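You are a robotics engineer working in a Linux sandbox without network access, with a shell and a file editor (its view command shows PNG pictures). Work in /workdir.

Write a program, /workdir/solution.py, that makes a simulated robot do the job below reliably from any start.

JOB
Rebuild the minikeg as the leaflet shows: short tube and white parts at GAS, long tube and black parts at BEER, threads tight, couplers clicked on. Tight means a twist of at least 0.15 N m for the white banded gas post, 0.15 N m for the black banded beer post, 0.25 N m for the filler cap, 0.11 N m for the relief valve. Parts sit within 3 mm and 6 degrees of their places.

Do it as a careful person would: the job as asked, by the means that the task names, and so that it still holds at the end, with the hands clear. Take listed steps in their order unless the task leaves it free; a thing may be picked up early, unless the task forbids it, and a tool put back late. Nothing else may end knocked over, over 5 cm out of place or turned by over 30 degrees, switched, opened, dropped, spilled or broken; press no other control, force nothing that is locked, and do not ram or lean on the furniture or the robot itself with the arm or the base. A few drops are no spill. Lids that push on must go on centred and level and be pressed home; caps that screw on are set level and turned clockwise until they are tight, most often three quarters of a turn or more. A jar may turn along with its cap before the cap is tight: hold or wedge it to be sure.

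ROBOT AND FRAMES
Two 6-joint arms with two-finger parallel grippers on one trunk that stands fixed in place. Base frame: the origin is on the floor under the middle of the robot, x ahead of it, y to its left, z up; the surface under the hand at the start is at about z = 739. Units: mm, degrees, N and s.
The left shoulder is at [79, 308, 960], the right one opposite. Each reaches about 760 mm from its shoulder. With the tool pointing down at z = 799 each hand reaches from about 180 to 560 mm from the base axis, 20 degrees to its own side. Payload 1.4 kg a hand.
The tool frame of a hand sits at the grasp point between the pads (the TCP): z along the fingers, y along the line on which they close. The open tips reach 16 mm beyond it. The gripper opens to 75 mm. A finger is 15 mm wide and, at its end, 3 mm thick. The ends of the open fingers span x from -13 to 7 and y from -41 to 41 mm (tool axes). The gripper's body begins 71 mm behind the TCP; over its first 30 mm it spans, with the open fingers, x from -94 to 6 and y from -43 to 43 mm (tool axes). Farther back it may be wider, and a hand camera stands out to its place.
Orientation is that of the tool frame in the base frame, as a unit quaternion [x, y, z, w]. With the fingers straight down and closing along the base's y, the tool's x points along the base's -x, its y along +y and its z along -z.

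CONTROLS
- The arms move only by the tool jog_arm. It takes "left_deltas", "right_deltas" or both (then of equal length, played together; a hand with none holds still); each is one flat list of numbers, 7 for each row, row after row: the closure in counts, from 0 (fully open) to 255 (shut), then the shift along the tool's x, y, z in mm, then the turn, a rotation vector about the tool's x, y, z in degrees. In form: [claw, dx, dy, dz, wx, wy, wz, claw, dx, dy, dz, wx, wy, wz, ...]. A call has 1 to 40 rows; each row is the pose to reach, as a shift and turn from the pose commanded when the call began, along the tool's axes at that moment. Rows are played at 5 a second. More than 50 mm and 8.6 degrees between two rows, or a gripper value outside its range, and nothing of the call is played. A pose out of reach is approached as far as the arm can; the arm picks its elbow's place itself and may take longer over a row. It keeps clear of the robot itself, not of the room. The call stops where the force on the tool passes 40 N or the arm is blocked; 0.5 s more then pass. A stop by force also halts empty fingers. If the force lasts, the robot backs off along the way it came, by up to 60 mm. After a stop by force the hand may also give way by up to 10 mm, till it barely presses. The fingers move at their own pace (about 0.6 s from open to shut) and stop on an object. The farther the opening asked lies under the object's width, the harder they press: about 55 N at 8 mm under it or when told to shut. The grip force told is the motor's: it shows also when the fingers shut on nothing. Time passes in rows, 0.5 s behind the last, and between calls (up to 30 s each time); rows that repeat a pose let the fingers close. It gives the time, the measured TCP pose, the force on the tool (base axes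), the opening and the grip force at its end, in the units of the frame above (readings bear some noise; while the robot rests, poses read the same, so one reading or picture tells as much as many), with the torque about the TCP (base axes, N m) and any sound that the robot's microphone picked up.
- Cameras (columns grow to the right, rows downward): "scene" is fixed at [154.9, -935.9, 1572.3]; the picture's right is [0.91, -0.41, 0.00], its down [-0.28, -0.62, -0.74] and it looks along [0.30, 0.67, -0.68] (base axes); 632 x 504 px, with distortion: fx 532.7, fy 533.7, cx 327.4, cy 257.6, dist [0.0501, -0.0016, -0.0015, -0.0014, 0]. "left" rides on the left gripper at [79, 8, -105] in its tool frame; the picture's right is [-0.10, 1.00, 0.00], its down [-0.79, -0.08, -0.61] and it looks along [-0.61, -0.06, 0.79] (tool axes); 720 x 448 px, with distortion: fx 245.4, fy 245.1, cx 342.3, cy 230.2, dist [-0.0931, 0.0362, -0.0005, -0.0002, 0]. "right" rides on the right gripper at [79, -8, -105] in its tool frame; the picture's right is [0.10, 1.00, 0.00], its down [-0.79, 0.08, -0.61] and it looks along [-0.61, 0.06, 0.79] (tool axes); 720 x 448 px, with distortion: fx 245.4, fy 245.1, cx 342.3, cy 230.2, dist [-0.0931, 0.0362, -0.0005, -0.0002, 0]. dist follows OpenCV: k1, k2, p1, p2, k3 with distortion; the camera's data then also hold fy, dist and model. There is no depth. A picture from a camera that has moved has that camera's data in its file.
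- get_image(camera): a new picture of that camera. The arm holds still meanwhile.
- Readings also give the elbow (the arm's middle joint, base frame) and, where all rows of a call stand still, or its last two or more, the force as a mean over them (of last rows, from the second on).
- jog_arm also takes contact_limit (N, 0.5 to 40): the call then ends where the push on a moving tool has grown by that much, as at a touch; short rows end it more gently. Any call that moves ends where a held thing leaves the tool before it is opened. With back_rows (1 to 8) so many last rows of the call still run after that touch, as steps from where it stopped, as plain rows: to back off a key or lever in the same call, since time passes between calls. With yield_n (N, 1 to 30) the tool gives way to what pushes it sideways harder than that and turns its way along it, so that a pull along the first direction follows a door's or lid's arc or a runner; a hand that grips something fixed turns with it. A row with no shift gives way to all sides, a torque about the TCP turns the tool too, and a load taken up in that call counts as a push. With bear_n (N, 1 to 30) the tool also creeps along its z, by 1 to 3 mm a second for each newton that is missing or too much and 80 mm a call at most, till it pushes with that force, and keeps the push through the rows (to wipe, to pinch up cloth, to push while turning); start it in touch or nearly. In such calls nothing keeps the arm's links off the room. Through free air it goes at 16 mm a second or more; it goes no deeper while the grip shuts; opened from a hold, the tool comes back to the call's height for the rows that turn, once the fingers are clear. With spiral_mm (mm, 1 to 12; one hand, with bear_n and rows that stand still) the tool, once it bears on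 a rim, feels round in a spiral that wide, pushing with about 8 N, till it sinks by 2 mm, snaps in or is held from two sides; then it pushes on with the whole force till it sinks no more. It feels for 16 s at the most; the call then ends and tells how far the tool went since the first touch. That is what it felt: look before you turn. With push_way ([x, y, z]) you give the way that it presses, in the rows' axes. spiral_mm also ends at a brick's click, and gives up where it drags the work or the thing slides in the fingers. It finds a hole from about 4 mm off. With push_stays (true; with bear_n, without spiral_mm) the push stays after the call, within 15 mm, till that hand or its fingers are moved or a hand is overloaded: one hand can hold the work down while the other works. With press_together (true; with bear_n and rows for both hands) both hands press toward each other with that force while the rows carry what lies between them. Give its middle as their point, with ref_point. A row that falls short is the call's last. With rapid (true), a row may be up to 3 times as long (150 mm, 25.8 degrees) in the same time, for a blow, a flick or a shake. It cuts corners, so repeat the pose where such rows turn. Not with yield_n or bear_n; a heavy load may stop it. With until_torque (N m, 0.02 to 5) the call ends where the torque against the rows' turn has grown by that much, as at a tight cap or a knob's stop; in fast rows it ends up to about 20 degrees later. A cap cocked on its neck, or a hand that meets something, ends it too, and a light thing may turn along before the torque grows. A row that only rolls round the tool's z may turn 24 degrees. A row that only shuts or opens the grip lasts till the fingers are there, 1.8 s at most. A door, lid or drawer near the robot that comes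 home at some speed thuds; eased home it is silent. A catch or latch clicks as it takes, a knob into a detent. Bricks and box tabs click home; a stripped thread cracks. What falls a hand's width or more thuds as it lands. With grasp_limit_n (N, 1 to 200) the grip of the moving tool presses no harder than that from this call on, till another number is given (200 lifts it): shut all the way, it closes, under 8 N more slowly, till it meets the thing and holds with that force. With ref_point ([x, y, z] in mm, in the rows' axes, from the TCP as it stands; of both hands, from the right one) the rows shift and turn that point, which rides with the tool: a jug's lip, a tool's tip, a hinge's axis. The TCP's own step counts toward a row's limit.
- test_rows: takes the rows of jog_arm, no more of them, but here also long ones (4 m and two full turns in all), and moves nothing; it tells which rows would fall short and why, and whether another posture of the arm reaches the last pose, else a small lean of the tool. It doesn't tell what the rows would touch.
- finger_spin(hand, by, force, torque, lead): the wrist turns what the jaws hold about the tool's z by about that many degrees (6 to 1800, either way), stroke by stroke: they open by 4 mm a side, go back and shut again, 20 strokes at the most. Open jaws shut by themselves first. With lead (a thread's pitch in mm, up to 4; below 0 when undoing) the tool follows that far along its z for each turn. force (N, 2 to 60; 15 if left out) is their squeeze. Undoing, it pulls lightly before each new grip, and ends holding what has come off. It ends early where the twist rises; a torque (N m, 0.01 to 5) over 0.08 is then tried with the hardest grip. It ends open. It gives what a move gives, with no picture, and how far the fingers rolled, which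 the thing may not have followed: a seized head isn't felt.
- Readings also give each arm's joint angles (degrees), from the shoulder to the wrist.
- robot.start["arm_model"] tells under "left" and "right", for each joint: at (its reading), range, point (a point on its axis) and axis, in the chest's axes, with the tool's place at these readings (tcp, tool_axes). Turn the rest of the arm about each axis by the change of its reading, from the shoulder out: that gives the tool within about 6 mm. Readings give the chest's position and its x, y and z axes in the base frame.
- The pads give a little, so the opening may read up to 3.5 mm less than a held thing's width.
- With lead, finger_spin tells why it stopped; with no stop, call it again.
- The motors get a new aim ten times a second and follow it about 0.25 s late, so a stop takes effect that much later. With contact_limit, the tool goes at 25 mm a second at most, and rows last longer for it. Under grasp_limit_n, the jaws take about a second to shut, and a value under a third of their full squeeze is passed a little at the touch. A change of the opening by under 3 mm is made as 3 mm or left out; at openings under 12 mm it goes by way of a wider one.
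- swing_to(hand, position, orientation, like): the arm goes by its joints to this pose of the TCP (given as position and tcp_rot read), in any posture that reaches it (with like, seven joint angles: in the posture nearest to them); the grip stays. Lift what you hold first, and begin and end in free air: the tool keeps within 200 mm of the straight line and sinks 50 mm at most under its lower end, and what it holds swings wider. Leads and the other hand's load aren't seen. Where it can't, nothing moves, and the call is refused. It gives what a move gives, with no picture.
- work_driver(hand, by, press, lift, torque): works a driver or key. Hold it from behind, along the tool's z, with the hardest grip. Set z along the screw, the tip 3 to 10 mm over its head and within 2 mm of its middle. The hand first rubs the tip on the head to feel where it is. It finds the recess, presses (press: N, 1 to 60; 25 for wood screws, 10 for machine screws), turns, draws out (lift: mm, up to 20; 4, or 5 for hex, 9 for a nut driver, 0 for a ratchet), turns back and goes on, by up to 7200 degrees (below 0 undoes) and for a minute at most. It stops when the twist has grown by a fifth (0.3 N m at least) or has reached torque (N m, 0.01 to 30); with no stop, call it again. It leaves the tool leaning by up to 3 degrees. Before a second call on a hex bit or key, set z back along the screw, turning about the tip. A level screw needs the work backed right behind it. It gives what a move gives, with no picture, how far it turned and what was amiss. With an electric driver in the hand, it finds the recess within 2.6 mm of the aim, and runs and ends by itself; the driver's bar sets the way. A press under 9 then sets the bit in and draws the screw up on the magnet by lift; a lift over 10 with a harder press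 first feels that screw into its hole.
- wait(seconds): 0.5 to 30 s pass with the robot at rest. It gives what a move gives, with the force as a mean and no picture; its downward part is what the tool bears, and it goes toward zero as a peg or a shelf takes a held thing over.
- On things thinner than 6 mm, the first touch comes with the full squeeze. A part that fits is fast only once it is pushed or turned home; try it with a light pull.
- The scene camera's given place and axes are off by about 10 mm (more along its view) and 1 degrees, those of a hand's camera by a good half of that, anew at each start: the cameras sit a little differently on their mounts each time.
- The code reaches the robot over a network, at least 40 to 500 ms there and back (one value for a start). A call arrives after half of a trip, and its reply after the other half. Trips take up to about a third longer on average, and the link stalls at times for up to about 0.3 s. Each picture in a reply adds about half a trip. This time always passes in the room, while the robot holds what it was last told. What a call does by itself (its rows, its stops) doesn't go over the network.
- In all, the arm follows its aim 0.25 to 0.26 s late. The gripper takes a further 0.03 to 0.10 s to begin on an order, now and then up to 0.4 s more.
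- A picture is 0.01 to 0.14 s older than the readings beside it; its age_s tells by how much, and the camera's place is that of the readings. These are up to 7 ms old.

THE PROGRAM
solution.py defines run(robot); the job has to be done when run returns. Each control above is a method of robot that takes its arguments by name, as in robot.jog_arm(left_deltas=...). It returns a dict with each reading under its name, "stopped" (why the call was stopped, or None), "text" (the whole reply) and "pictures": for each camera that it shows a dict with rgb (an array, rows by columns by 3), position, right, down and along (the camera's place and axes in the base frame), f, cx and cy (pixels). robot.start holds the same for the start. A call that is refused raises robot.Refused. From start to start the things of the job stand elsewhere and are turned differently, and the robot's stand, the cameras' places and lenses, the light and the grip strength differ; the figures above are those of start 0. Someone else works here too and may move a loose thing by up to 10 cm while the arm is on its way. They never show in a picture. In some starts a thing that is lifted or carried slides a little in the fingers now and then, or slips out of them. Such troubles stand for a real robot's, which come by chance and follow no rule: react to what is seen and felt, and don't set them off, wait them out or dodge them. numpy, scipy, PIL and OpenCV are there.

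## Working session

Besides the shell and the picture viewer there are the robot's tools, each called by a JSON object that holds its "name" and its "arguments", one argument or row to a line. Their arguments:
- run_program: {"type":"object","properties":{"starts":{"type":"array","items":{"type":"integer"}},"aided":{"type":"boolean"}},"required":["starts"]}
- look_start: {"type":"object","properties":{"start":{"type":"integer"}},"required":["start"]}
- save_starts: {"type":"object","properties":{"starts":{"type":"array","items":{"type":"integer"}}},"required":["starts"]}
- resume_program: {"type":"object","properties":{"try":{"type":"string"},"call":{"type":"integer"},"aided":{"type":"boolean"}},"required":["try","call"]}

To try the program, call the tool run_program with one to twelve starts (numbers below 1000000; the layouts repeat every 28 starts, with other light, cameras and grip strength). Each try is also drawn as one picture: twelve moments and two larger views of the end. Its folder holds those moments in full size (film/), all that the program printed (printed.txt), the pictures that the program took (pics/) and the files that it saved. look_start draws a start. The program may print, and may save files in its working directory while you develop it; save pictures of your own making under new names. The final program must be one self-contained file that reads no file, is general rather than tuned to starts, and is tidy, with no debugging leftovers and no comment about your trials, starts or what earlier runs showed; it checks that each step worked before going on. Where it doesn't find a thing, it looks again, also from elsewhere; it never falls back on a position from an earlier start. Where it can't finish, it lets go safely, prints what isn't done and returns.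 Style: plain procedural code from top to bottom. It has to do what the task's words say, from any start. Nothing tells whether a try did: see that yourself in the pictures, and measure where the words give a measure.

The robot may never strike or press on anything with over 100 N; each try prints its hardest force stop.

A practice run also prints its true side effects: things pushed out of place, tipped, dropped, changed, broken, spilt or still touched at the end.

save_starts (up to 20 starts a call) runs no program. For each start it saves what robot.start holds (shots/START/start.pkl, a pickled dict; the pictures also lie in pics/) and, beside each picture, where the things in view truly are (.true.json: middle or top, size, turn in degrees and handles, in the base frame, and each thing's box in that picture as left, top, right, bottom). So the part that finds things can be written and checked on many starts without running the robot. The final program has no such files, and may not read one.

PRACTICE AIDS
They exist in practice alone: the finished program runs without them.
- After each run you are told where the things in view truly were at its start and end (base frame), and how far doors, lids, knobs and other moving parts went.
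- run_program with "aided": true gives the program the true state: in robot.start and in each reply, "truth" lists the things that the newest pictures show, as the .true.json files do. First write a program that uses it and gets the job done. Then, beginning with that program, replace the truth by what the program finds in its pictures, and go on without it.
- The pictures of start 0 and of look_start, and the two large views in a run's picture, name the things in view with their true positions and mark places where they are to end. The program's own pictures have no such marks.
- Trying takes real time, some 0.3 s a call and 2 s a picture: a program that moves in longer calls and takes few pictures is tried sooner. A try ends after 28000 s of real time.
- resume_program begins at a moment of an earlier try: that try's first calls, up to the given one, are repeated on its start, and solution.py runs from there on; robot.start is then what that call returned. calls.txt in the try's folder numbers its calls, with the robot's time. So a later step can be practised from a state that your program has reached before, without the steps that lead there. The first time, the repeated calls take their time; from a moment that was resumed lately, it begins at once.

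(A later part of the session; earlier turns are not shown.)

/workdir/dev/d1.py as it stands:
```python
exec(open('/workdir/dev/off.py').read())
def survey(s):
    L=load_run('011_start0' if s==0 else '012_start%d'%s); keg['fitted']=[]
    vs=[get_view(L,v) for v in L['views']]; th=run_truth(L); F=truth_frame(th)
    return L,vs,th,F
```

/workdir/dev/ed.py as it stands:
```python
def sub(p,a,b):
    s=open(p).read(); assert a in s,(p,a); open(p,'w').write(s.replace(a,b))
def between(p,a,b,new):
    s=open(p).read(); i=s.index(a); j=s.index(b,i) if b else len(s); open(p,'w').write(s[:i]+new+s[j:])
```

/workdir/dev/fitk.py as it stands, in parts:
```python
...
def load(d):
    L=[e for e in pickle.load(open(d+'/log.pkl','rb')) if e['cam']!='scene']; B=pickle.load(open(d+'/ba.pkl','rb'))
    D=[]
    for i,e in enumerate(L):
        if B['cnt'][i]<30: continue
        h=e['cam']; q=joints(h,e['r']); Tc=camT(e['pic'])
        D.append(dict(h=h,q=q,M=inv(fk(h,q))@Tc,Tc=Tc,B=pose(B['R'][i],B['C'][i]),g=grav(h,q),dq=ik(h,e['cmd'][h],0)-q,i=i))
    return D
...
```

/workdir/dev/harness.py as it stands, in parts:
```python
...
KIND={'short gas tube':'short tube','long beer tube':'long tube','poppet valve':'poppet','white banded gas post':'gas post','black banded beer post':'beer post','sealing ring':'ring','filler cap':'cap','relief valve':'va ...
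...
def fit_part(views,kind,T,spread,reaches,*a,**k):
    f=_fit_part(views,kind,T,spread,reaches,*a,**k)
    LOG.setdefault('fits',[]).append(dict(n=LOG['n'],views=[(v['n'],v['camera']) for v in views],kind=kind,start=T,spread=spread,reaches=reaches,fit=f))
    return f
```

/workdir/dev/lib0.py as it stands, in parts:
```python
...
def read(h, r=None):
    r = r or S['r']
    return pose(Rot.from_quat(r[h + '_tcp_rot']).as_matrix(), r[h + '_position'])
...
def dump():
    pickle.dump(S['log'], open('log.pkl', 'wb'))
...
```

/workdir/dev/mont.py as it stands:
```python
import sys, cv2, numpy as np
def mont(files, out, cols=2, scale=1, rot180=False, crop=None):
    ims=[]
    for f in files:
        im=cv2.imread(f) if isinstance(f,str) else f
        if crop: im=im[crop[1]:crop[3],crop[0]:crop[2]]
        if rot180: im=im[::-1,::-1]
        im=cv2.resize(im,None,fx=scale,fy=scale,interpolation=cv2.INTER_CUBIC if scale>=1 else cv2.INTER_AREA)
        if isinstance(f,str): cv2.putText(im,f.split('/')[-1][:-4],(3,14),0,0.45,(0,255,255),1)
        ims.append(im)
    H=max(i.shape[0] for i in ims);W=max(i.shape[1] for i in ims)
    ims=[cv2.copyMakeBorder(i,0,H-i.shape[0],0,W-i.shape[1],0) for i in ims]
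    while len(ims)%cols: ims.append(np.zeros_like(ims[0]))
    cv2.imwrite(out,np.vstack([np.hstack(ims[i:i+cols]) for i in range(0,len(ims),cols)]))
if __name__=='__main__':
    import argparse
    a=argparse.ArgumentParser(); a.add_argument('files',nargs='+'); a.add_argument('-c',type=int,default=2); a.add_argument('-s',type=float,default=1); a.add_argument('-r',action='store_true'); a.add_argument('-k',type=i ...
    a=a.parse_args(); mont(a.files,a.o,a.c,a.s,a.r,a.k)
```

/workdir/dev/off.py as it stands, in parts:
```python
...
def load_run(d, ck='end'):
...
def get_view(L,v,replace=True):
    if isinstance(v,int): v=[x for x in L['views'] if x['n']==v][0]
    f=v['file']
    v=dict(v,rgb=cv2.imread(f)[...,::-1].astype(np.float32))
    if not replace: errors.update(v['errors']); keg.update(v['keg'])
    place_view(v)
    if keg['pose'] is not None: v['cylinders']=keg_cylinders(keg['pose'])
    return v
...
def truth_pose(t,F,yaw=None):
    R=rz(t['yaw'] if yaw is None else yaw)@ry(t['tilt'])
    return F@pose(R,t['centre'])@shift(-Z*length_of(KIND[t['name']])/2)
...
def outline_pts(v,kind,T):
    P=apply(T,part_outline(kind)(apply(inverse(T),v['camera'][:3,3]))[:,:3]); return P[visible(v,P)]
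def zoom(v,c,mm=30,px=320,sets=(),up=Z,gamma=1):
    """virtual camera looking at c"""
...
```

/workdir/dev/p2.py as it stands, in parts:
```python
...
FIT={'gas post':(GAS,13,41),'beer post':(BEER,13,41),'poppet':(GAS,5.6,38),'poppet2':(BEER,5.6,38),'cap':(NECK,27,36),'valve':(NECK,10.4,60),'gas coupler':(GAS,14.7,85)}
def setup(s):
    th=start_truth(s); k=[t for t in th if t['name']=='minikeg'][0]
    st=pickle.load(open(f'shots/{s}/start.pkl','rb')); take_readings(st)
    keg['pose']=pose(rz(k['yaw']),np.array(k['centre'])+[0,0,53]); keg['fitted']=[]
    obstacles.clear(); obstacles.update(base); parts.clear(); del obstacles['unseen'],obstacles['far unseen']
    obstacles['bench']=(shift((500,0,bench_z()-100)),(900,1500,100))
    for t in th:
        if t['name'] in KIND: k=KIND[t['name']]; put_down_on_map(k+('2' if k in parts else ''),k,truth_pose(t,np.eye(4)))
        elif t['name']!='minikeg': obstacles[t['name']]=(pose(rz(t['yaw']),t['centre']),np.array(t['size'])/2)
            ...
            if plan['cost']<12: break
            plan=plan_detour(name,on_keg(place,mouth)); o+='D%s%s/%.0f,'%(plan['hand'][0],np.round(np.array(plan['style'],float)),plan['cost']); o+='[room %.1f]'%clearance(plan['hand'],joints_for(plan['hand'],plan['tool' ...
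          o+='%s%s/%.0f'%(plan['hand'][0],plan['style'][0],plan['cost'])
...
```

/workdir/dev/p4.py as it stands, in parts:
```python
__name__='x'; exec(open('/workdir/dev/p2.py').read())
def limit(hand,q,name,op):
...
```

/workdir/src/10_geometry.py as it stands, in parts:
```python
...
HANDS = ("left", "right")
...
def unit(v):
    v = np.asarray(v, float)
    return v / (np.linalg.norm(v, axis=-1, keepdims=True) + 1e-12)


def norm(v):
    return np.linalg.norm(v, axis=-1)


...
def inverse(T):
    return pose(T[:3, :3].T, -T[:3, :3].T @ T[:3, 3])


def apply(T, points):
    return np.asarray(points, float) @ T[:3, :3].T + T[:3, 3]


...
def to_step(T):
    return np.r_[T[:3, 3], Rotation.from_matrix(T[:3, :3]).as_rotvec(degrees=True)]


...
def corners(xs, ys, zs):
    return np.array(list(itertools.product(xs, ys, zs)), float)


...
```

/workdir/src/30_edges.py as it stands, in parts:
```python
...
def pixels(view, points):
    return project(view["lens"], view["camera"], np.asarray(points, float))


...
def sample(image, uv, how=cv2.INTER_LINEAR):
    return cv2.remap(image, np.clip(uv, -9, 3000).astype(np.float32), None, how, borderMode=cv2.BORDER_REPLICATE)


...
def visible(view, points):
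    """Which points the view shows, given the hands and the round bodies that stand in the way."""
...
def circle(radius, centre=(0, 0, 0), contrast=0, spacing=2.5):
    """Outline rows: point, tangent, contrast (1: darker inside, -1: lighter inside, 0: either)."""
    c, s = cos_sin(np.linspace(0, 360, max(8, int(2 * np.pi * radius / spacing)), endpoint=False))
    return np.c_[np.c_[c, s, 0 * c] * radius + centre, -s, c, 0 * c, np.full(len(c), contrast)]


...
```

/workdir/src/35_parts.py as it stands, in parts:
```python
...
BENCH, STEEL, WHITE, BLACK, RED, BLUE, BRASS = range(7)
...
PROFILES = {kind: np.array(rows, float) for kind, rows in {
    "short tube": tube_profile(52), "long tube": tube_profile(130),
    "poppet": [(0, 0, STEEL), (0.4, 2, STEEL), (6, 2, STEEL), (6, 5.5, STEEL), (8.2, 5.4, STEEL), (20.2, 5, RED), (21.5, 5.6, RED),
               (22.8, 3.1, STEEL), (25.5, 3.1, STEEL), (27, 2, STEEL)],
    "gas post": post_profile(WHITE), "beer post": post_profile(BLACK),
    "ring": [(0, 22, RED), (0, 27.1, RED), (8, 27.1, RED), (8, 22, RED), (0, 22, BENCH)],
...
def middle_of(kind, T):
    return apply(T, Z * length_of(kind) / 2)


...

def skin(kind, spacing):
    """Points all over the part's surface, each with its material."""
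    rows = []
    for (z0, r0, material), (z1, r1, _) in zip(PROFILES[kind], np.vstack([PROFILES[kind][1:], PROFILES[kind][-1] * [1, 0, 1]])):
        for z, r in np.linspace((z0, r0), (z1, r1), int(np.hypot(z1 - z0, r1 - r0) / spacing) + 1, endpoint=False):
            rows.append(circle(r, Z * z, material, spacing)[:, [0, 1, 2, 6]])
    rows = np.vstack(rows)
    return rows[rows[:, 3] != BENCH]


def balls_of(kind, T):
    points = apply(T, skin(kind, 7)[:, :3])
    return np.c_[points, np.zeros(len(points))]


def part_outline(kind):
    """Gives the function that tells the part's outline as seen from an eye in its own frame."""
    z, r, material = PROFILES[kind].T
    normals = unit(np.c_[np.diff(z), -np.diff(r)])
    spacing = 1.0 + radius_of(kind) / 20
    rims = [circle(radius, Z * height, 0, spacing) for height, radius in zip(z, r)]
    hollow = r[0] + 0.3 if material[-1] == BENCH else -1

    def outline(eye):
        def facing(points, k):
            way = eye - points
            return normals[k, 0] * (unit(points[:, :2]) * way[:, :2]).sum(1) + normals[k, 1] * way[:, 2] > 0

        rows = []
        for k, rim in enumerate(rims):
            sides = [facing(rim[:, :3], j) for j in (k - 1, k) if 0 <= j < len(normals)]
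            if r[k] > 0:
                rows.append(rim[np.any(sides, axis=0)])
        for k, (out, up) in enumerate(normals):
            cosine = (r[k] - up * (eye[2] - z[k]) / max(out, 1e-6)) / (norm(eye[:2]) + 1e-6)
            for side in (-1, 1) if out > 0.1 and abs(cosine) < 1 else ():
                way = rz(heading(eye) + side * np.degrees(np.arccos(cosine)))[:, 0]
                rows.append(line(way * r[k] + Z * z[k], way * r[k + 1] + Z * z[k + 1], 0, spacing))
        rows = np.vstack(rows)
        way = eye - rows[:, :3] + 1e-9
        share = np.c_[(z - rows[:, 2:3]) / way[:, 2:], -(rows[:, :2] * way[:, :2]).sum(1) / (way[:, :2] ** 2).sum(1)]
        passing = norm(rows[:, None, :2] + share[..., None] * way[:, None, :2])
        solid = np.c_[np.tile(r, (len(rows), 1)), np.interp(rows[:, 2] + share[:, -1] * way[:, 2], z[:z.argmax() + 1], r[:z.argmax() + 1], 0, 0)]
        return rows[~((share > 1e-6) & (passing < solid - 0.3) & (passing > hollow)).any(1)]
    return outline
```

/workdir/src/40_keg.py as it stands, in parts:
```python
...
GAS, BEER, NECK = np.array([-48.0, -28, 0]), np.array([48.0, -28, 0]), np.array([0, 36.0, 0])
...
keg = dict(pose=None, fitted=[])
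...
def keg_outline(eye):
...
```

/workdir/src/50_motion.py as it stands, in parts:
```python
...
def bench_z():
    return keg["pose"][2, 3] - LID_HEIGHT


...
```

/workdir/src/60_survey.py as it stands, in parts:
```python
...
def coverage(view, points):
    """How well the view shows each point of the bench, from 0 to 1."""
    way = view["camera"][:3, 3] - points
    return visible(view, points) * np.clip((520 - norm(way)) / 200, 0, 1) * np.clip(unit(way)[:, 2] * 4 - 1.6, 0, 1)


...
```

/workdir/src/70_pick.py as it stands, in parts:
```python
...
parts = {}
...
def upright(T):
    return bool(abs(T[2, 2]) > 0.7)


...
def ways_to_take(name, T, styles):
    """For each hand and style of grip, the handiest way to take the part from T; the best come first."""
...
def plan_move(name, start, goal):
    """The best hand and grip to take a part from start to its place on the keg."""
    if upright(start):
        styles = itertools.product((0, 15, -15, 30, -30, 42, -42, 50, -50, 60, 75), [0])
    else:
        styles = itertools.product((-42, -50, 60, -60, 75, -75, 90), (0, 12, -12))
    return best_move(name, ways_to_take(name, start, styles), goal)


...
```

```bash
cd /workdir; cat runs/027_start8/notes.txt | cut -c1-170 | head -90
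```

```text
 529  977.7 PLAN valve left [75  0] 7.77
 536  988.5 pick fit valve 0.42 333 [ 0.98  0.17 -3.72 -0.37  0.17 -0.12] [0.42 0.42]
 539  996.1 at grasp [-0.2   0.36 -2.12 -0.21  0.35 -0.11]
 540  997.6 width 20.00 22.70
 541  999.7 lifted 20.00 None
 546 1013.4 held fit 0.49 220 [-2.32 -0.04 -2.66  0.09  0.18 -0.33] [0.49 0.49 0.49 0.49 0.37 0.33]
 548 1016.8 settle 0.83
 550 1016.8 held fit 0.49 217 [-0.41  1.27 -0.68 -0.08  2.65  0.33] [0.48 0.47 0.4  0.49 0.41 0.48]
 553 1020.8 settle 0.29
 553 1020.8  tip [-0.29 -0.   40.38] axis [1.53 1.03] F [-0.2, 0.1, 1.0] w 20.00 None []
 553 1020.8 TRUTH relief valve [-1.58 32.98 37.  ] tilt 1 yaw 42.00
 553 1020.8 CHECKPOINT lined valve
 554 1022.5 3 tip [ 0.93  1.44 37.83] axis [0.94 0.44] F [-0.4, 1.6, 2.5] w 20.00 None []
 555 1024.4 7 tip [ 1.2   2.61 37.  ] axis [-0.67 -1.13] F [1.0, -0.9, 2.7] w 20.00 None []
 557 1024.4 held fit 0.40 176 [ 1.44 -1.55 -0.8  -0.12 -2.37  0.56] [0.4  0.4  0.37 0.4  0.37 0.36]
 557 1024.4  tip [ 1.82  1.27 36.34] axis [-1.99 -3.18] F [1.0, -0.9, 2.7] w 20.00 None []
 557 1024.4 TRUTH relief valve [-0.61 34.99 34.  ] tilt 5 yaw 43.00
 557 1024.4 CHECKPOINT down valve
 562 1029.8 REST 0.34 [ 2.53  1.96 36.13] [-0.64 -8.09]
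 562 1029.8 CHECKPOINT done valve
 562 1029.8 stroke right 9 20.00
 569 1043.0 CHECKPOINT end
```

```bash
cd /workdir; cat > tmp/q2.py <<'EOF'
exec(open('/workdir/dev/off.py').read())
L=load_run('027_start8','lined valve'); ims=[]
for n in (550,557,562):
    f=max([f for f in L['fits'] if f['n']==n],key=lambda f:f['fit']['match']); T=f['fit']['pose']
    for m,cam in f['views']:
        v0=get_view(L,m,False); v=dict(v0,camera=cam); print(m,to_step(inverse(keg['pose'])@cam@inverse(v0['camera'])@keg['pose']))
        K=apply(keg['pose'],keg_outline(apply(inverse(keg['pose']),cam[:3,3]))[:,:3])
        ims.append(zoom(v,middle_of('valve',T)-Z*15,55,450,[outline_pts(v,'valve',T)[::2],K],gamma=.8))
mont(ims,'tmp/a.png',4)
EOF
OMP_NUM_THREADS=1 python3 tmp/q2.py
```

```text
549 [-0.8   0.6  -1.    0.22  0.2   1.32]
550 [ 1.14  0.55  0.31 -0.18  0.07  1.06]
556 [ 2.14 -0.62 -0.5  -0.19  0.43 -0.59]
557 [ 1.35  0.64  0.63 -0.26  0.01  1.04]
561 [-0.13  0.64  0.27  0.27  0.03  0.53]
562 [ 1.11  0.73  0.38 -0.09  0.11  1.03]
```

View /workdir/tmp/a.png

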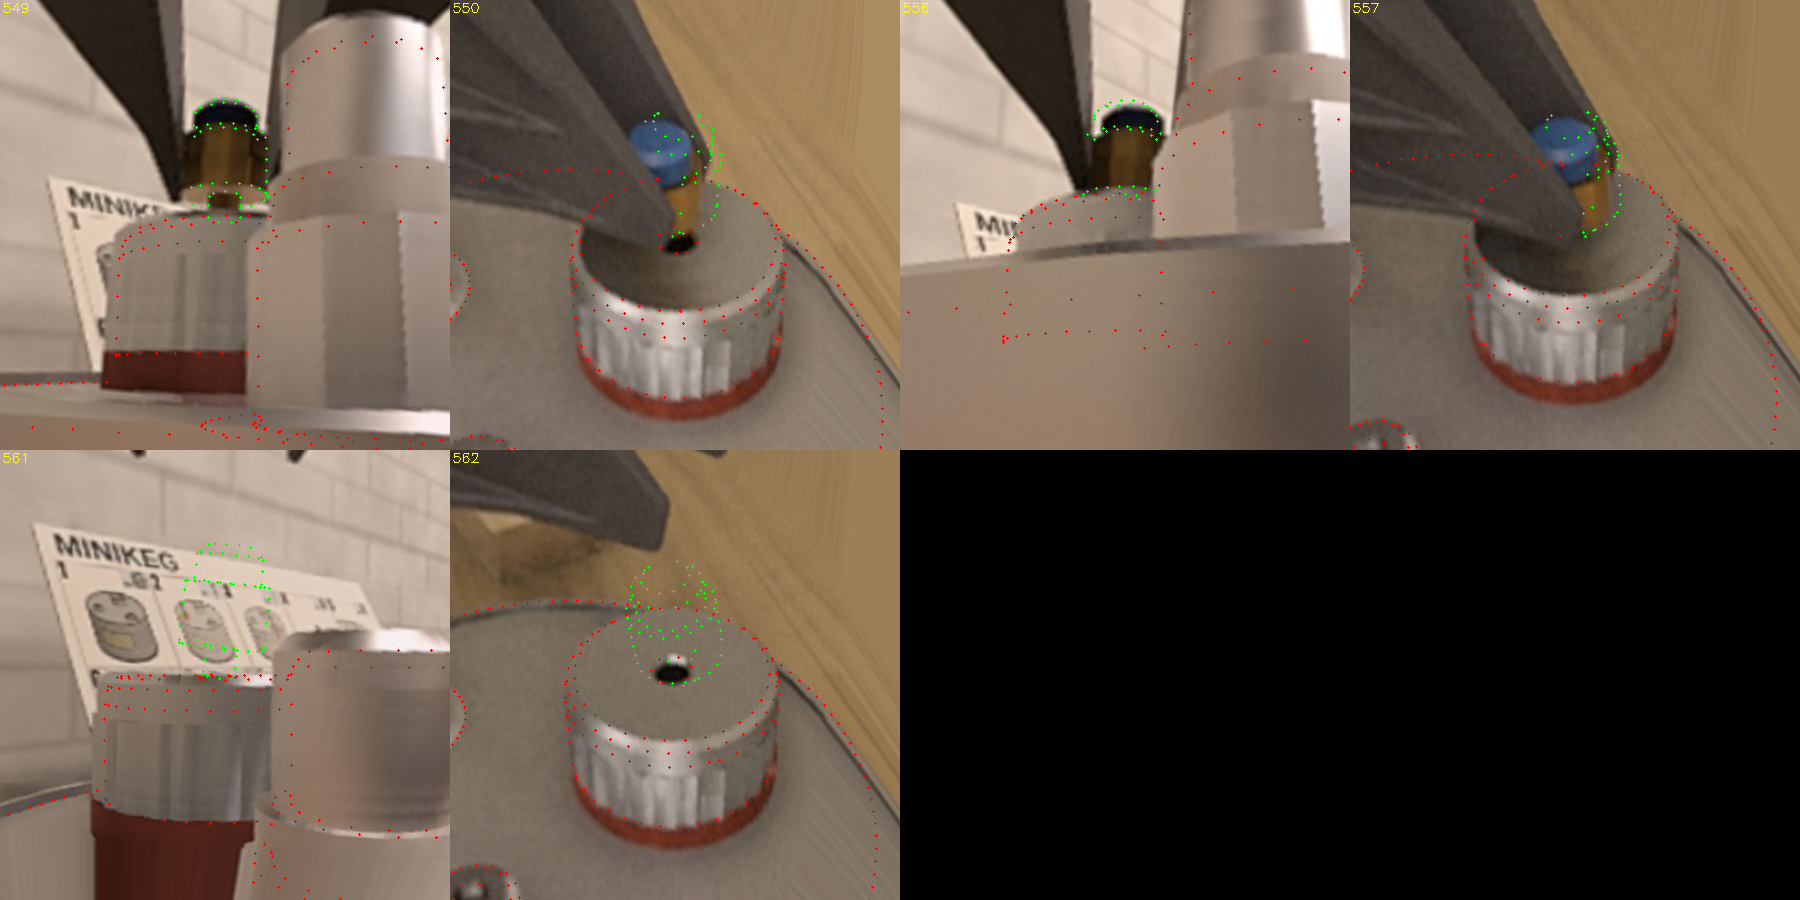

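```bash
cd /workdir; cat > tmp/e.py <<'EOF'
exec(open('/workdir/dev/ed.py').read())
p='src/70_pick.py'
sub(p,'(0, 15, -15, 30, -30, 42, -42, 50, -50, 60, 75), [0])','(0, 15, -15, 30, -30, 40, -42, -50), [0])')
sub(p,'(-42, -50, 60, -60, 75, -75, 90), (0, 12, -12))','(-42, -48, -55, -62), (0, 12, -12))')
p='dev/p2.py'
between(p,"FIT={","def setup","FIT={'gas post':('gas post',GAS,0),'beer post':('beer post',BEER,0),'poppet':('poppet',GAS,10.5),'poppet2':('poppet',BEER,10.5),'cap':('cap',NECK,8.5),'valve':('valve',NECK,28.5),'gas coupler':('gas coupler',GAS,21)}\n")
sub(p,"o+='D%s%s/%.0f,'%(plan['hand'][0],np.round(np.array(plan['style'],float)),plan['cost']); o+='[room %.1f]'%","o+='D%s%.0f'%(plan['hand'][0],plan['style'][0]); o+='[%.0f]'%")
EOF
python3 tmp/e.py; export OMP_NUM_THREADS=1; (python3 dev/p2.py "range(0,28,2)" > tmp/o1.txt 2>&1 &  python3 dev/p2.py "range(1,28,2)" > tmp/o2.txt 2>&1; wait); sort -n tmp/o1.txt tmp/o2.txt
```

```text
0 5s l-48/8 l30/5 r15/4 l30/6 l-62/9 Dl120[60]r-42/6 r0/8 r0/4 r-42/7 r-55/8 Dr-92[60]r-55/8
1 44s l40/5 l40/6 Dr7[-1]r-48/6 r30/5 r-42/7 Dl116[33]r-48/7 r0/8 r0/4 l-42/7 r-48/6 Dr-109[60]l-55/6
2 10s r40/6 Dl60[60]r-55/6 r0/4 Dl-100[10]r-48/6 Dl-68[15]r-42/7 r30/9 r30/5 Dl88[60]r-48/8 Dr84[30]r-62/7 Dr105[37]r-62/10
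3 4s l30/5 l30/5 l30/6 l0/4 l-48/10 r-55/8 r0/7 r0/3 Dl-108[18]r-42/7 r-55/7 r-48/6
4 15s l30/5 l15/4 l15/6 l30/5 Dl-100[10]l-48/6 Dl64[5]l-48/6 l0/8 r0/4 Dr-87[13]r-48/6 Dr91[60]l-48/7 r-48/8
5 6s l30/5 l30/5 l30/6 l15/4 Dl110[19]r-55/6 l-62/9 r0/7 r30/6 Dl17[56]r-42/7 Dr114[54]l-55/7 Dr127[60]r-48/7
6 8s l30/5 l30/5 r0/4 l0/4 Dl118[34]r-42/6 Dl91[44]r-42/6 r0/7 r0/3 Dl73[10]l-48/7 Dr111[35]l-55/7 Dr81[60]r-48/6
7 11s l30/5 l30/5 r-30/8 r0/4 l-42/8 Dr-73[15]r-55/6 r0/8 r0/3 Dl78[15]l-48/7 Dr-87[11]r-55/6 r-55/8
8 7s l15/4 l40/5 l15/5 l30/5 Dr77[16]r-55/7 l-62/9 r0/8 r0/4 l-48/7 Dr123[6]l-48/6 Dr89[55]r-55/6
9 4s Dl58[44]l-55/6 l30/5 l30/6 l30/6 r-62/12 r-48/8 r0/7 r15/4 Dl-114[22]r-42/6 l-48/11 r-48/5
10 45s r30/5 l40/5 r15/5 r-30/7 Dl78[20]r-42/6 Dl-5[5]l-55/6 r-15/9 r0/4 r-42/10 Dr85[31]r-48/7 r-48/5
11 8s Dr59[24]l-55/7 Dl66[60]r-48/5 r30/6 FAIL l-42/10 r-48/5 r0/8 r15/4 Dl120[6]r-42/6 Dr-89[21]r-55/7 r-55/7
12 6s l40/6 Dl62[60]r-48/5 l30/5 l0/5 Dl125[14]l-55/7 r-42/8 r0/7 r0/3 Dl107[51]r-42/6 Dr96[45]l-48/7 r-55/7
13 5s Dl60[8]l-48/6 FAIL r15/4 l-48/6 r-48/7 r30/9 r40/7 r-48/7 Dr128[60]l-48/6 r-48/5
14 3s r40/6 l30/5 l30/5 l15/5 r-48/8 l-55/7 r30/9 l30/5 Dl-22[6]l-48/6 r-48/6 r-48/5
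15 8s l30/5 Dl63[60]r-48/5 r30/5 r15/5 r-42/6 Dl106[32]r-48/6 r15/9 r30/5 Dl-86[6]r-42/7 r-55/6 Dr84[60]r-55/6
16 4s l40/6 FAIL FAIL r30/5 r-48/6 r-48/6 r0/8 r0/4 r-42/6 r-48/6 r-48/6
17 6s Dl53[11]l-55/6 l40/5 l0/4 r15/4 l-55/7 r-62/9 l30/9 r30/6 Dr-73[16]r-48/7 Dr139[60]l-48/6 r-48/7
18 5s r15/4 Dl60[60]r-48/5 l40/7 r0/4 r-42/6 Dl-97[31]r-42/6 r0/8 r0/3 Dr91[41]l-48/7 r-48/6 r-48/6
19 5s l15/4 l30/5 l15/5 r-55/8 Dr94[24]l-55/7 r0/7 r0/4 Dr93[24]r-48/7 r-48/7 r-48/6
20 4s l30/5 l40/6 l15/5 l30/6 l-62/9 r-48/7 r0/8 r0/4 l-55/9 r-48/6 Dr-107[29]r-55/6
21 8s l30/5 FAIL l40/8 r30/5 l-48/7 Dr95[16]r-48/7 l30/10 r30/6 r-42/7 Dr89[35]l-48/7 r-62/8
22 1s l15/4 l30/4 l15/5 l-48/8 r-42/8 r30/9 r15/4 l-55/8 r-48/6 r-48/6
23 9s r30/5 Dl54[60]r-55/6 r0/4 r30/5 Dr134[12]Dl-97[36]r-48/6 r-55/8 r0/8 r15/4 Dr109[28]r-48/8 Dr3[43]r-55/6 r-48/6
24 7s l15/4 l30/5 l15/5 l15/5 l-55/7 Dr7[24]r-48/6 r0/8 r15/5 Dl84[19]l-48/7 Dr89[51]l-48/6 Dr100[60]r-48/6
25 8s r30/5 FAIL r0/4 l40/6 r-48/6 r-42/6 r0/7 r0/3 Dl-94[21]l-48/7 Dr84[60]r-62/7 r-48/5
26 8s l15/5 FAIL l15/4 l30/6 l-55/8 Dr105[44]r-62/8 r40/11 r-15/6 r-48/8 r-55/6 Dr15[60]r-48/5
27 4s l15/4 l40/5 l15/5 r-48/7 Dl126[24]r-48/6 r-15/10 r30/5 l-55/8 Dr106[37]l-55/8 r-48/5
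```

```bash
cd /workdir; cat > tmp/q2.py <<'EOF'
__name__='x'
exec(open('/workdir/dev/p2.py').read())
for s in range(28):
    setup(s)
    for name in parts:
        T=parts[name]['pose']
        if not upright(T): continue
        w=ways_to_take(name,T,[(a,0) for a in (-45,-30,-15,0,15,30,40)])
        if not w or w[0]['cost']>6.5:
            w=ways_to_take(name,T,[(a,0) for a in (30,40,45,50,55,60,65,70,75,80)])
            print(s,name,T[:2,3],[(x['hand'][0],x['style'][0],round(x['cost'],1).item()) for x in w[:6]])
EOF
OMP_NUM_THREADS=1 python3 tmp/q2.py
```

```text
2 long tube [683. 149.] [('l', 50, 3.1), ('l', 55, 3.2), ('l', 45, 3.3), ('l', 60, 3.4), ('l', 65, 3.6)]
9 short tube [687.  81.] [('l', 45, 3.4), ('l', 50, 3.6), ('l', 55, 3.9), ('l', 60, 4.2), ('l', 65, 5.1), ('r', 65, 5.5)]
11 short tube [685. -44.] [('r', 50, 3.7), ('r', 55, 3.9), ('r', 60, 4.3), ('l', 60, 4.9), ('r', 65, 5.2), ('l', 65, 7.8)]
11 long tube [731.  71.] [('l', 65, 3.8), ('l', 60, 4.2)]
11 poppet2 [677. -74.] [('r', 50, 4.6), ('r', 45, 4.7), ('r', 55, 6.2)]
12 long tube [716. 241.] [('l', 55, 3.2), ('l', 50, 3.2), ('l', 60, 3.4), ('l', 65, 3.6)]
13 short tube [736.  50.] [('l', 60, 5.8), ('l', 65, 5.9)]
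16 poppet [661.  30.] [('l', 45, 3.8), ('r', 50, 4.4), ('l', 50, 4.8), ('r', 55, 5.0), ('l', 55, 8.6)]
17 short tube [609.  22.] [('l', 50, 4.2), ('l', 45, 4.3), ('r', 50, 4.8), ('r', 55, 4.8), ('r', 60, 5.1), ('l', 55, 5.8)]
18 long tube [682.  85.] [('l', 55, 3.3), ('l', 50, 3.3), ('l', 60, 3.4), ('l', 65, 3.6)]
```

```bash
cd /workdir; cat > dev/d2.py <<'EOF'
# labelled poses per view for the surveys
exec(open('/workdir/dev/d1.py').read())
out={}
for s in eval(sys.argv[1]):
    L,vs,th,F=survey(s); vs=[v for v in vs[3:] if v['name']!='scene']; rec=[]; seen=[]
    for t in th:
        if t['name'] not in KIND or any(n==t['name'] and norm(np.array(c)-t['centre'])<6 for n,c in seen): continue
        seen.append((t['name'],t['centre']))
        k=KIND[t['name']]; T=truth_pose(t,F)
        c=[coverage(v,middle_of(k,T)+corners((-15,15),(-15,15),[0])).min()*300/norm(v['camera'][:3,3]-T[:3,3]) for v in vs]
        best=[vs[i] for i in np.argsort(c)[::-1][:5] if c[i]>0.1]
        if not best: print(s,k,'unseen'); rec.append((k,T,[])); continue
        if t['tilt']>45:
            T=max([fit_part(best[:4],k,truth_pose(t,F,y),[1.5,1.5,1,1,1,6],(4,2)) for y in (range(0,360,15) if k in ('valve','poppet','short tube') else [t['yaw']])],key=lambda f:f['match'])['pose']
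        per=[]
        for v in best:
            f=fit_part([v],k,T,[2,2,.1,.1,.1,1],(5,2)); per.append((v['n'],f['pose'],f['match']))
        rec.append((k,T,per))
    print(s,' '.join('%s:%d/%.1f'%(k[:6],len(per),max([norm(P[:3,3]-T[:3,3]) for _,P,_ in per],default=0)) for k,T,per in rec))
    pickle.dump(rec,open('tmp/lab%d.pkl'%s,'wb'))
EOF
export OMP_NUM_THREADS=1; python3 dev/d2.py "range(0,13,2)" & python3 dev/d2.py "range(1,13,2)"; wait
cat > tmp/q2.py <<'EOF'
exec(open('/workdir/dev/d1.py').read())
ims=[]
for s in (1,3,4,7,10,11):
    L,vs,th,F=survey(s); V={v['n']:v for v in vs}
    rec=pickle.load(open('tmp/lab%d.pkl'%s,'rb'))
    for kind in ('short tube','long tube','poppet','gas post','beer post','valve'):
        k,T,per=[r for r in rec if r[0]==kind][0]
        for j in (0,1):
            ims.append(zoom(V[per[j][0]],middle_of(k,T)+Z*35*(k=='long tube'),35,140) if len(per)>j else np.zeros((140,140,3),np.uint8))
mont(ims,'tmp/a.png',12)
EOF
python3 tmp/q2.py
```

```text
1 short :5/1.1 poppet:5/4.0 long t:5/3.0 poppet:5/3.5 ring:5/4.6 gas po:3/3.8 gas co:4/0.9 beer p:4/0.4 beer c:5/1.2 cap:5/3.1 valve:4/1.7
3 short :4/4.6 poppet:3/3.7 long t:4/2.8 poppet:4/3.7 ring:5/1.7 gas po:2/1.5 gas co:5/3.1 beer p:5/2.6 beer c:5/2.8 cap:5/2.9 valve:5/1.7
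5 short :5/1.1 poppet:4/3.3 long t:4/3.8 poppet:5/1.7 ring:5/4.0 gas po:5/1.0 gas co:5/2.1 beer p:5/3.0 beer c:5/1.8 cap:5/2.6 valve:5/2.4
7 short :4/4.0 poppet:4/1.6 long t:4/4.0 poppet:4/1.7 ring:2/2.1 gas po:3/2.4 gas co:5/2.0 beer p:5/3.4 beer c:4/0.6 cap:5/3.7 valve:5/1.2
9 short :4/2.4 poppet:4/2.8 long t:5/2.1 poppet:3/2.4 ring:5/2.1 gas po:5/2.2 gas co:5/1.2 beer p:5/4.1 beer c:5/2.6 cap:5/3.9 valve:5/1.3
11 short :5/3.6 poppet:5/2.9 long t:3/4.9 poppet:5/4.5 ring:4/4.6 gas po:5/3.2 gas co:5/1.4 beer p:5/4.0 beer c:5/2.1 cap:5/3.1 valve:5/2.5
0 short :5/2.8 poppet:5/4.0 long t:5/4.2 poppet:4/4.4 ring:5/5.6 gas po:5/2.9 gas co:4/0.8 beer p:4/3.4 beer c:5/0.8 cap:5/1.9 valve:5/2.1
2 short :5/1.4 poppet:5/1.8 long t:3/2.0 ring:5/2.7 gas po:3/1.3 gas co:3/0.8 beer p:5/2.9 beer c:5/0.5 cap:5/1.7 valve:5/1.1 poppet:5/2.3
4 short :5/2.2 poppet:5/2.7 long t:5/3.3 poppet:4/2.8 ring:5/1.1 gas po:3/1.1 gas co:5/1.2 beer p:5/0.8 beer c:4/0.8 cap:2/1.2 valve:5/1.7
6 short :5/5.0 poppet:5/2.9 long t:4/6.1 poppet:4/5.3 ring:5/2.8 gas po:4/1.3 gas co:5/1.9 beer p:3/2.4 beer c:5/1.6 cap:5/2.8 valve:3/2.6
8 short :5/3.4 poppet:5/2.5 long t:3/3.8 poppet:4/4.5 ring:5/2.9 gas po:5/0.4 gas co:5/1.0 beer p:3/0.5 beer c:5/2.3 cap:5/4.2 valve:5/2.0
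10 short :5/2.2 poppet:5/1.7 long t:5/3.4 poppet:4/2.8 ring:4/3.1 gas po:5/0.9 gas co:4/1.0 beer p:2/0.6 beer c:4/1.7 cap:5/2.2 valve:5/1.2
12 short :2/2.5 poppet:5/2.6 long t:2/1.2 poppet:3/2.8 ring:5/2.1 gas po:5/2.1 gas co:5/2.1 beer p:3/1.7 beer c:4/1.6 cap:5/1.8 valve:4/1.5
```

View /workdir/tmp/a.png

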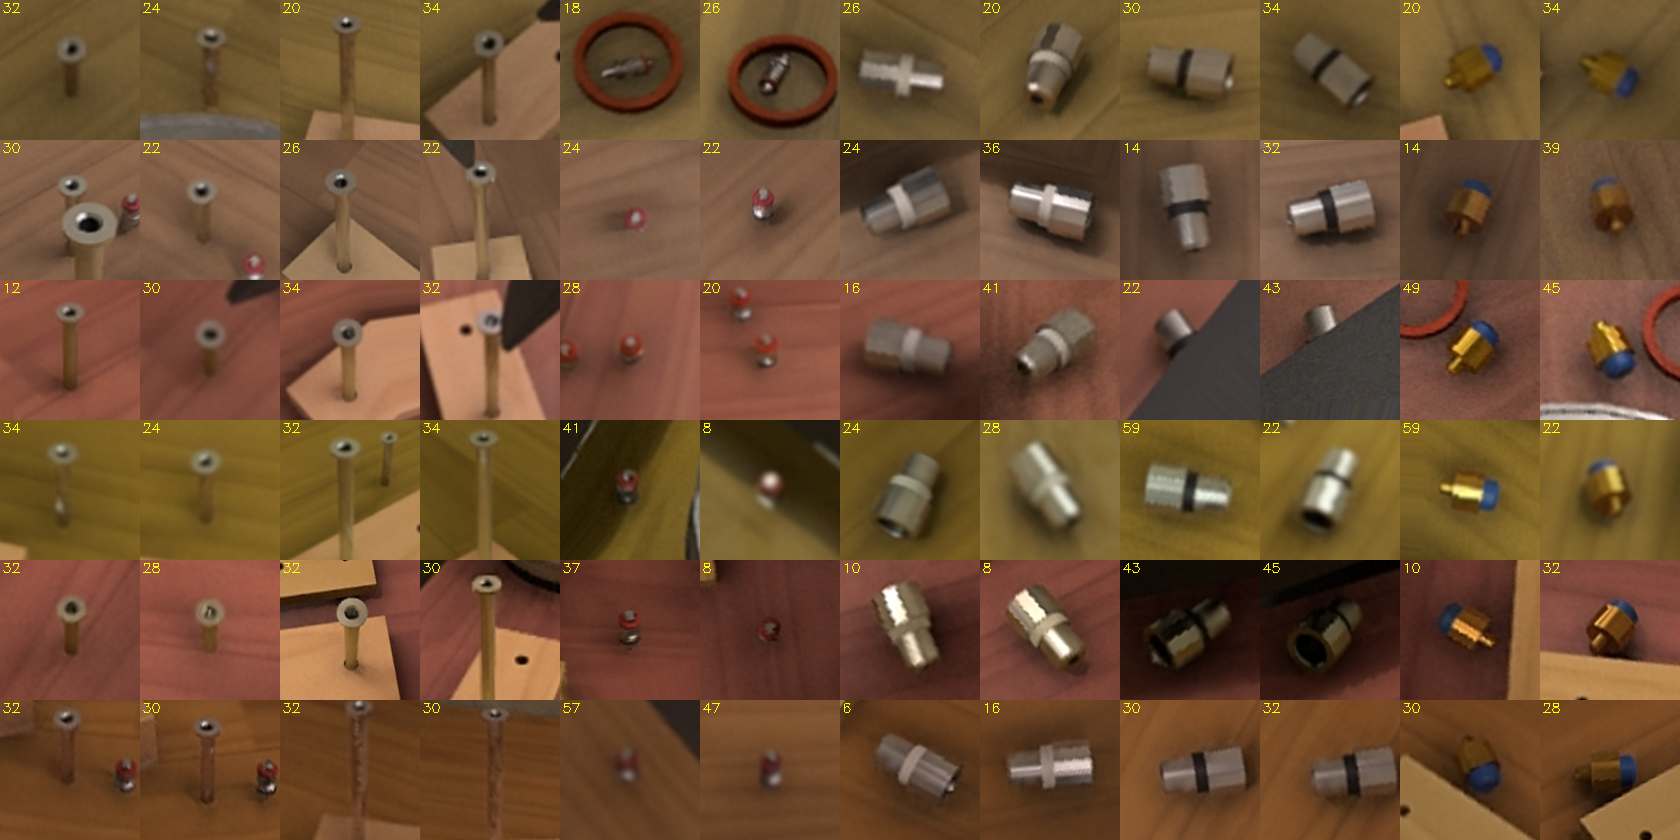

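```bash
cd /workdir; cat > tmp/e.py <<'EOF'
exec(open('/workdir/dev/ed.py').read())
p='src/35_parts.py'
between(p,'def skin(','def part_outline','''def skin(kind, spacing):
    """Rows of point, outward normal, area and material all over the part's surface."""
    rows, profile = [], PROFILES[kind]
    if kind != "ring":
        profile = np.vstack([(0, 0, BLACK), profile, profile[-1] * [1, 0, 1]])
    for (z0, r0, material), (z1, r1, _) in zip(profile, profile[1:]):
        length = np.hypot(z1 - z0, r1 - r0)
        count = int(np.ceil(length / spacing))
        for share in (np.arange(count) + 0.5) / max(count, 1):
            r, out = r0 + share * (r1 - r0), circle(1, spacing=spacing / max(r0, r1))[:, :3]
            area = np.full(len(out), length / count * 2 * np.pi * r / len(out))
            rows.append(np.c_[out * r + Z * (z0 + share * (z1 - z0)), unit(out * (z1 - z0) + Z * (r0 - r1)), area, 0 * area + material])
    return np.vstack(rows)


def balls_of(kind, T):
    points = apply(T, skin(kind, 7)[:, :3])
    return np.c_[points, np.ones(len(points))]


def self_hidden(kind, points, eye):
    """Which of these points on the part its own body hides from the eye."""
    z, r, _ = PROFILES[kind].T
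    way = eye - points + 1e-9
    share = np.c_[(z - points[:, 2:]) / way[:, 2:], -(points[:, :2] * way[:, :2]).sum(1) / (way[:, :2] ** 2).sum(1)]
    passing = norm(points[:, None, :2] + share[..., None] * way[:, None, :2])
    solid = np.c_[np.tile(r, (len(points), 1)), np.interp(points[:, 2] + share[:, -1] * way[:, 2], z[:z.argmax() + 1], r[:z.argmax() + 1], 0, 0)]
    return ((share > 1e-6) & (passing < solid - 0.3) & (passing > (r[0] + 0.3 if kind == "ring" else -1))).any(1)


''')
between(p,'        way = eye - rows[:, :3] + 1e-9','    return outline','''        return rows[~self_hidden(kind, rows[:, :3], eye)]
''')
sub(p,'''    hollow = r[0] + 0.3 if material[-1] == BENCH else -1
''','')
sub(p,'z, r, material = PROFILES[kind].T','z, r, _ = PROFILES[kind].T')
EOF
python3 tmp/e.py
cat > tmp/q2.py <<'EOF'
exec(open('/workdir/dev/d1.py').read())
def feat(c):
    l=np.log(c+8); return np.stack([l.mean(-1),l[...,0]-l[...,1],l[...,2]-l[...,1]],-1)
R=[]
for s in range(13):
    L,vs,th,F=survey(s); V={v['n']:v for v in vs}
    rec=pickle.load(open('tmp/lab%d.pkl'%s,'rb'))
    ref={}; o=''
    for h in HANDS:
        P=apply(keg['pose'],np.vstack([circle(r)[:,:3] for r in (8,78)])); lid=[];wood=[];fing=[]
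        G=corners(range(200,600,20),range(-400,400,20),[bench_z()])
        for v in vs:
            if v['name']!=h: continue
            ok=visible(v,P)
            if ok.sum()>50: lid.append(np.median(feat(sample(v['rgb'],pixels(v,P[ok])[None])[0]),0))
            ok=visible(v,G); wood.append(np.median(feat(sample(v['rgb'],pixels(v,G[ok])[None])[0]),0))
        ref[h]=np.median(lid,0); o+=' lid%s±%s wood%s±%s'%(ref[h],np.std(lid,0)[:2],np.median(wood,0)-ref[h],np.std(wood,0)[:2])
    print(s,o)
    for k,T,per in rec:
        S=skin(k,1.5)
        for n,P,m in per[:3]:
            v=V[n]; eye=apply(inverse(P),v['camera'][:3,3]); w=unit(eye-S[:,:3]); c=(w*S[:,3:6]).sum(1)
            ok=(c>0.3)&~self_hidden(k,S[:,:3],eye)&visible(v,apply(P,S[:,:3]))
            if not ok.any(): continue
            refl=((2*c[:,None]*S[:,3:6]-w)@P[:3,:3].T)[:,2]
            f=feat(sample(v['rgb'],pixels(v,apply(P,S[ok,:3]))[None])[0])-ref[v['name']]
            R.append(np.c_[f,S[ok,7],refl[ok],np.full(ok.sum(),list(PROFILES).index(k))])
R=np.vstack(R)
for m,name in enumerate('BENCH STEEL WHITE BLACK RED BLUE BRASS'.split()):
    for ki,k in enumerate(PROFILES):
        for lo,hi in ([(-1,-.2),(-.2,1)] if m==1 else [(-1,1)]):
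            r=R[(R[:,3]==m)&(R[:,5]==ki)&(R[:,4]>lo)&(R[:,4]<=hi)]
            if len(r)>300: print(name,k,lo,len(r),r[:,:3].mean(0),r[:,:3].std(0))
EOF
OMP_NUM_THREADS=1 python3 tmp/q2.py
```

```text
0  lid[ 5.03  0.   -0.01]±[0.2  0.02] wood[-0.3   0.21 -0.38]±[0.08 0.01] lid[ 4.78  0.06 -0.13]±[0.23 0.02] wood[-0.06  0.23 -0.43]±[0.14 0.06]
1  lid[ 4.69  0.09 -0.11]±[0.21 0.01] wood[-0.18  0.12 -0.39]±[0.09 0.01] lid[ 4.43  0.03 -0.13]±[0.1  0.01] wood[ 0.05  0.12 -0.4 ]±[0.08 0.  ]Traceback (most recent call last):
  File "/workdir/tmp/q2.py", line 16, in <module>
    ok=visible(v,G); wood.append(np.median(feat(sample(v['rgb'],pixels(v,G[ok])[None])[0]),0))
                                                ~~~~~~^^^^^^^^^^^^^^^^^^^^^^^^^^^^^^^^
  File "/workdir/src/30_edges.py", line 32, in sample
    return cv2.remap(image, np.clip(uv, -9, 3000).astype(np.float32), None, how, borderMode=cv2.BORDER_REPLICATE)
           ~~~~~~~~~^^^^^^^^^^^^^^^^^^^^^^^^^^^^^^^^^^^^^^^^^^^^^^^^^^^^^^^^^^^^^^^^^^^^^^^^^^^^^^^^^^^^^^^^^^^^^
cv2.error: OpenCV(4.12.0) /io/opencv/modules/imgproc/src/imgwarp.cpp:1703: error: (-215:Assertion failed) !_map1.empty() in function 'remap'
```

```bash
cd /workdir; sed -i 's/ok=visible(v,G); wood.append/ok=visible(v,G); ok.sum()>200 and wood.append/' tmp/q2.py; OMP_NUM_THREADS=1 python3 tmp/q2.py
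```

```text
0  lid[ 5.03  0.   -0.01]±[0.2  0.02] wood[-0.32  0.22 -0.38]±[0.07 0.01] lid[ 4.78  0.06 -0.13]±[0.23 0.02] wood[-0.1   0.23 -0.44]±[0.07 0.01]
1  lid[ 4.69  0.09 -0.11]±[0.21 0.01] wood[-0.18  0.12 -0.37]±[0.09 0.01] lid[ 4.43  0.03 -0.13]±[0.1  0.01] wood[-0.01  0.12 -0.41]±[0.07 0.01]
2  lid[ 4.96  0.04 -0.06]±[0.18 0.01] wood[-0.33  0.2  -0.31]±[0.1  0.02] lid[ 4.84  0.06 -0.08]±[0.08 0.01] wood[-0.21  0.18 -0.32]±[0.07 0.01]
3  lid[ 4.97  0.07 -0.06]±[0.25 0.02] wood[-0.24  0.19 -0.19]±[0.08 0.01] lid[ 4.7   0.04 -0.1 ]±[0.17 0.01] wood[-0.07  0.21 -0.2 ]±[0.1  0.01]
4  lid[ 4.75  0.11 -0.06]±[0.26 0.02] wood[-0.13  0.36 -0.14]±[0.09 0.02] lid[ 4.67  0.08 -0.11]±[0.14 0.01] wood[ 0.02  0.33 -0.12]±[0.05 0.02]
5  lid[ 4.93 -0.01 -0.13]±[0.25 0.02] wood[-0.29  0.14 -0.29]±[0.11 0.01] lid[ 4.85  0.08 -0.12]±[0.06 0.01] wood[-0.06  0.14 -0.27]±[0.07 0.01]
6  lid[ 5.13  0.   -0.01]±[0.25 0.01] wood[-0.4   0.34 -0.22]±[0.07 0.02] lid[4.96 0.08 0.04]±[0.16 0.01] wood[-0.19  0.34 -0.24]±[0.08 0.01]
7  lid[ 4.96  0.03 -0.14]±[0.24 0.02] wood[-0.48  0.18 -0.67]±[0.08 0.01] lid[ 4.79  0.01 -0.13]±[0.23 0.02] wood[-0.29  0.2  -0.76]±[0.08 0.01]
8  lid[ 4.88  0.12 -0.11]±[0.2  0.01] wood[-0.11  0.14 -0.27]±[0.07 0.01] lid[ 4.71  0.12 -0.15]±[0.06 0.01] wood[-0.01  0.12 -0.26]±[0.1  0.01]
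9  lid[ 4.91  0.01 -0.11]±[0.23 0.02] wood[-0.19  0.26 -0.16]±[0.08 0.02] lid[ 4.68  0.07 -0.21]±[0.1  0.01] wood[ 0.06  0.24 -0.11]±[0.08 0.01]
10  lid[ 4.76  0.12 -0.18]±[0.19 0.01] wood[-0.21  0.43 -0.01]±[0.07 0.03] lid[ 4.6   0.09 -0.19]±[0.11 0.01] wood[-0.2   0.47 -0.04]±[0.09 0.02]
11  lid[ 4.8   0.13 -0.08]±[0.17 0.01] wood[-0.45  0.3  -0.5 ]±[0.06 0.02] lid[ 4.67  0.11 -0.05]±[0.22 0.01] wood[-0.24  0.28 -0.39]±[0.06 0.01]
12  lid[ 4.85  0.06 -0.12]±[0.23 0.02] wood[-0.31  0.2  -0.25]±[0.06 0.02] lid[ 4.71  0.1  -0.08]±[0.13 0.01] wood[-0.03  0.22 -0.27]±[0.06 0.01]
STEEL short tube -1 5279 [-0.62  0.24 -0.36] [0.25 0.08 0.15]
STEEL short tube -0.2 3593 [-0.2   0.08 -0.12] [0.27 0.08 0.11]
STEEL long tube -1 12523 [-0.36  0.2  -0.33] [0.24 0.06 0.1 ]
STEEL long tube -0.2 3247 [-0.2   0.07 -0.11] [0.28 0.08 0.09]
STEEL poppet -1 6505 [-0.64  0.24 -0.17] [0.34 0.16 0.14]
STEEL poppet -0.2 2272 [-0.28  0.17 -0.1 ] [0.4  0.13 0.11]
STEEL gas post -1 6813 [-0.59  0.17 -0.23] [0.28 0.07 0.12]
STEEL gas post -0.2 11714 [-0.17  0.04 -0.07] [0.29 0.05 0.08]
STEEL beer post -1 6720 [-0.64  0.17 -0.24] [0.28 0.08 0.14]
STEEL beer post -0.2 11559 [-0.2   0.04 -0.06] [0.4  0.06 0.1 ]
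STEEL cap -1 17084 [-0.45  0.19 -0.23] [0.32 0.08 0.13]
STEEL cap -0.2 54088 [ 0.29 -0.01  0.02] [0.32 0.04 0.06]
STEEL gas coupler -1 1050 [-0.24  0.12 -0.14] [0.32 0.08 0.11]
STEEL gas coupler -0.2 2343 [ 0.02  0.06 -0.05] [0.32 0.07 0.08]
STEEL beer coupler -1 1040 [-0.17  0.11 -0.11] [0.29 0.08 0.1 ]
STEEL beer coupler -0.2 2345 [ 0.14  0.03 -0.02] [0.33 0.06 0.09]
WHITE gas post -1 3109 [-0.08  0.04 -0.07] [0.34 0.06 0.08]
WHITE gas coupler -1 24993 [ 0.31  0.02 -0.02] [0.3  0.04 0.05]
BLACK short tube -1 1413 [-0.51  0.04 -0.08] [0.44 0.07 0.09]
BLACK long tube -1 1474 [-0.49  0.04 -0.08] [0.5  0.07 0.09]
BLACK gas post -1 2823 [-1.19  0.09 -0.16] [0.38 0.1  0.17]
BLACK beer post -1 5295 [-1.14  0.11 -0.13] [0.58 0.11 0.16]
BLACK cap -1 3040 [-0.93  0.08 -0.08] [0.72 0.11 0.14]
BLACK gas coupler -1 2976 [-0.5   0.03 -0.03] [0.35 0.05 0.07]
BLACK beer coupler -1 27789 [-0.94  0.08 -0.05] [0.46 0.09 0.13]
RED poppet -1 2974 [-0.66  0.48 -0.21] [0.32 0.2  0.15]
RED ring -1 28860 [-0.65  0.73 -0.22] [0.43 0.2  0.2 ]
BLUE valve -1 4186 [-0.76 -0.04  0.22] [0.33 0.19 0.32]
BRASS valve -1 10483 [-0.8   0.28 -0.75] [0.43 0.15 0.47]
```

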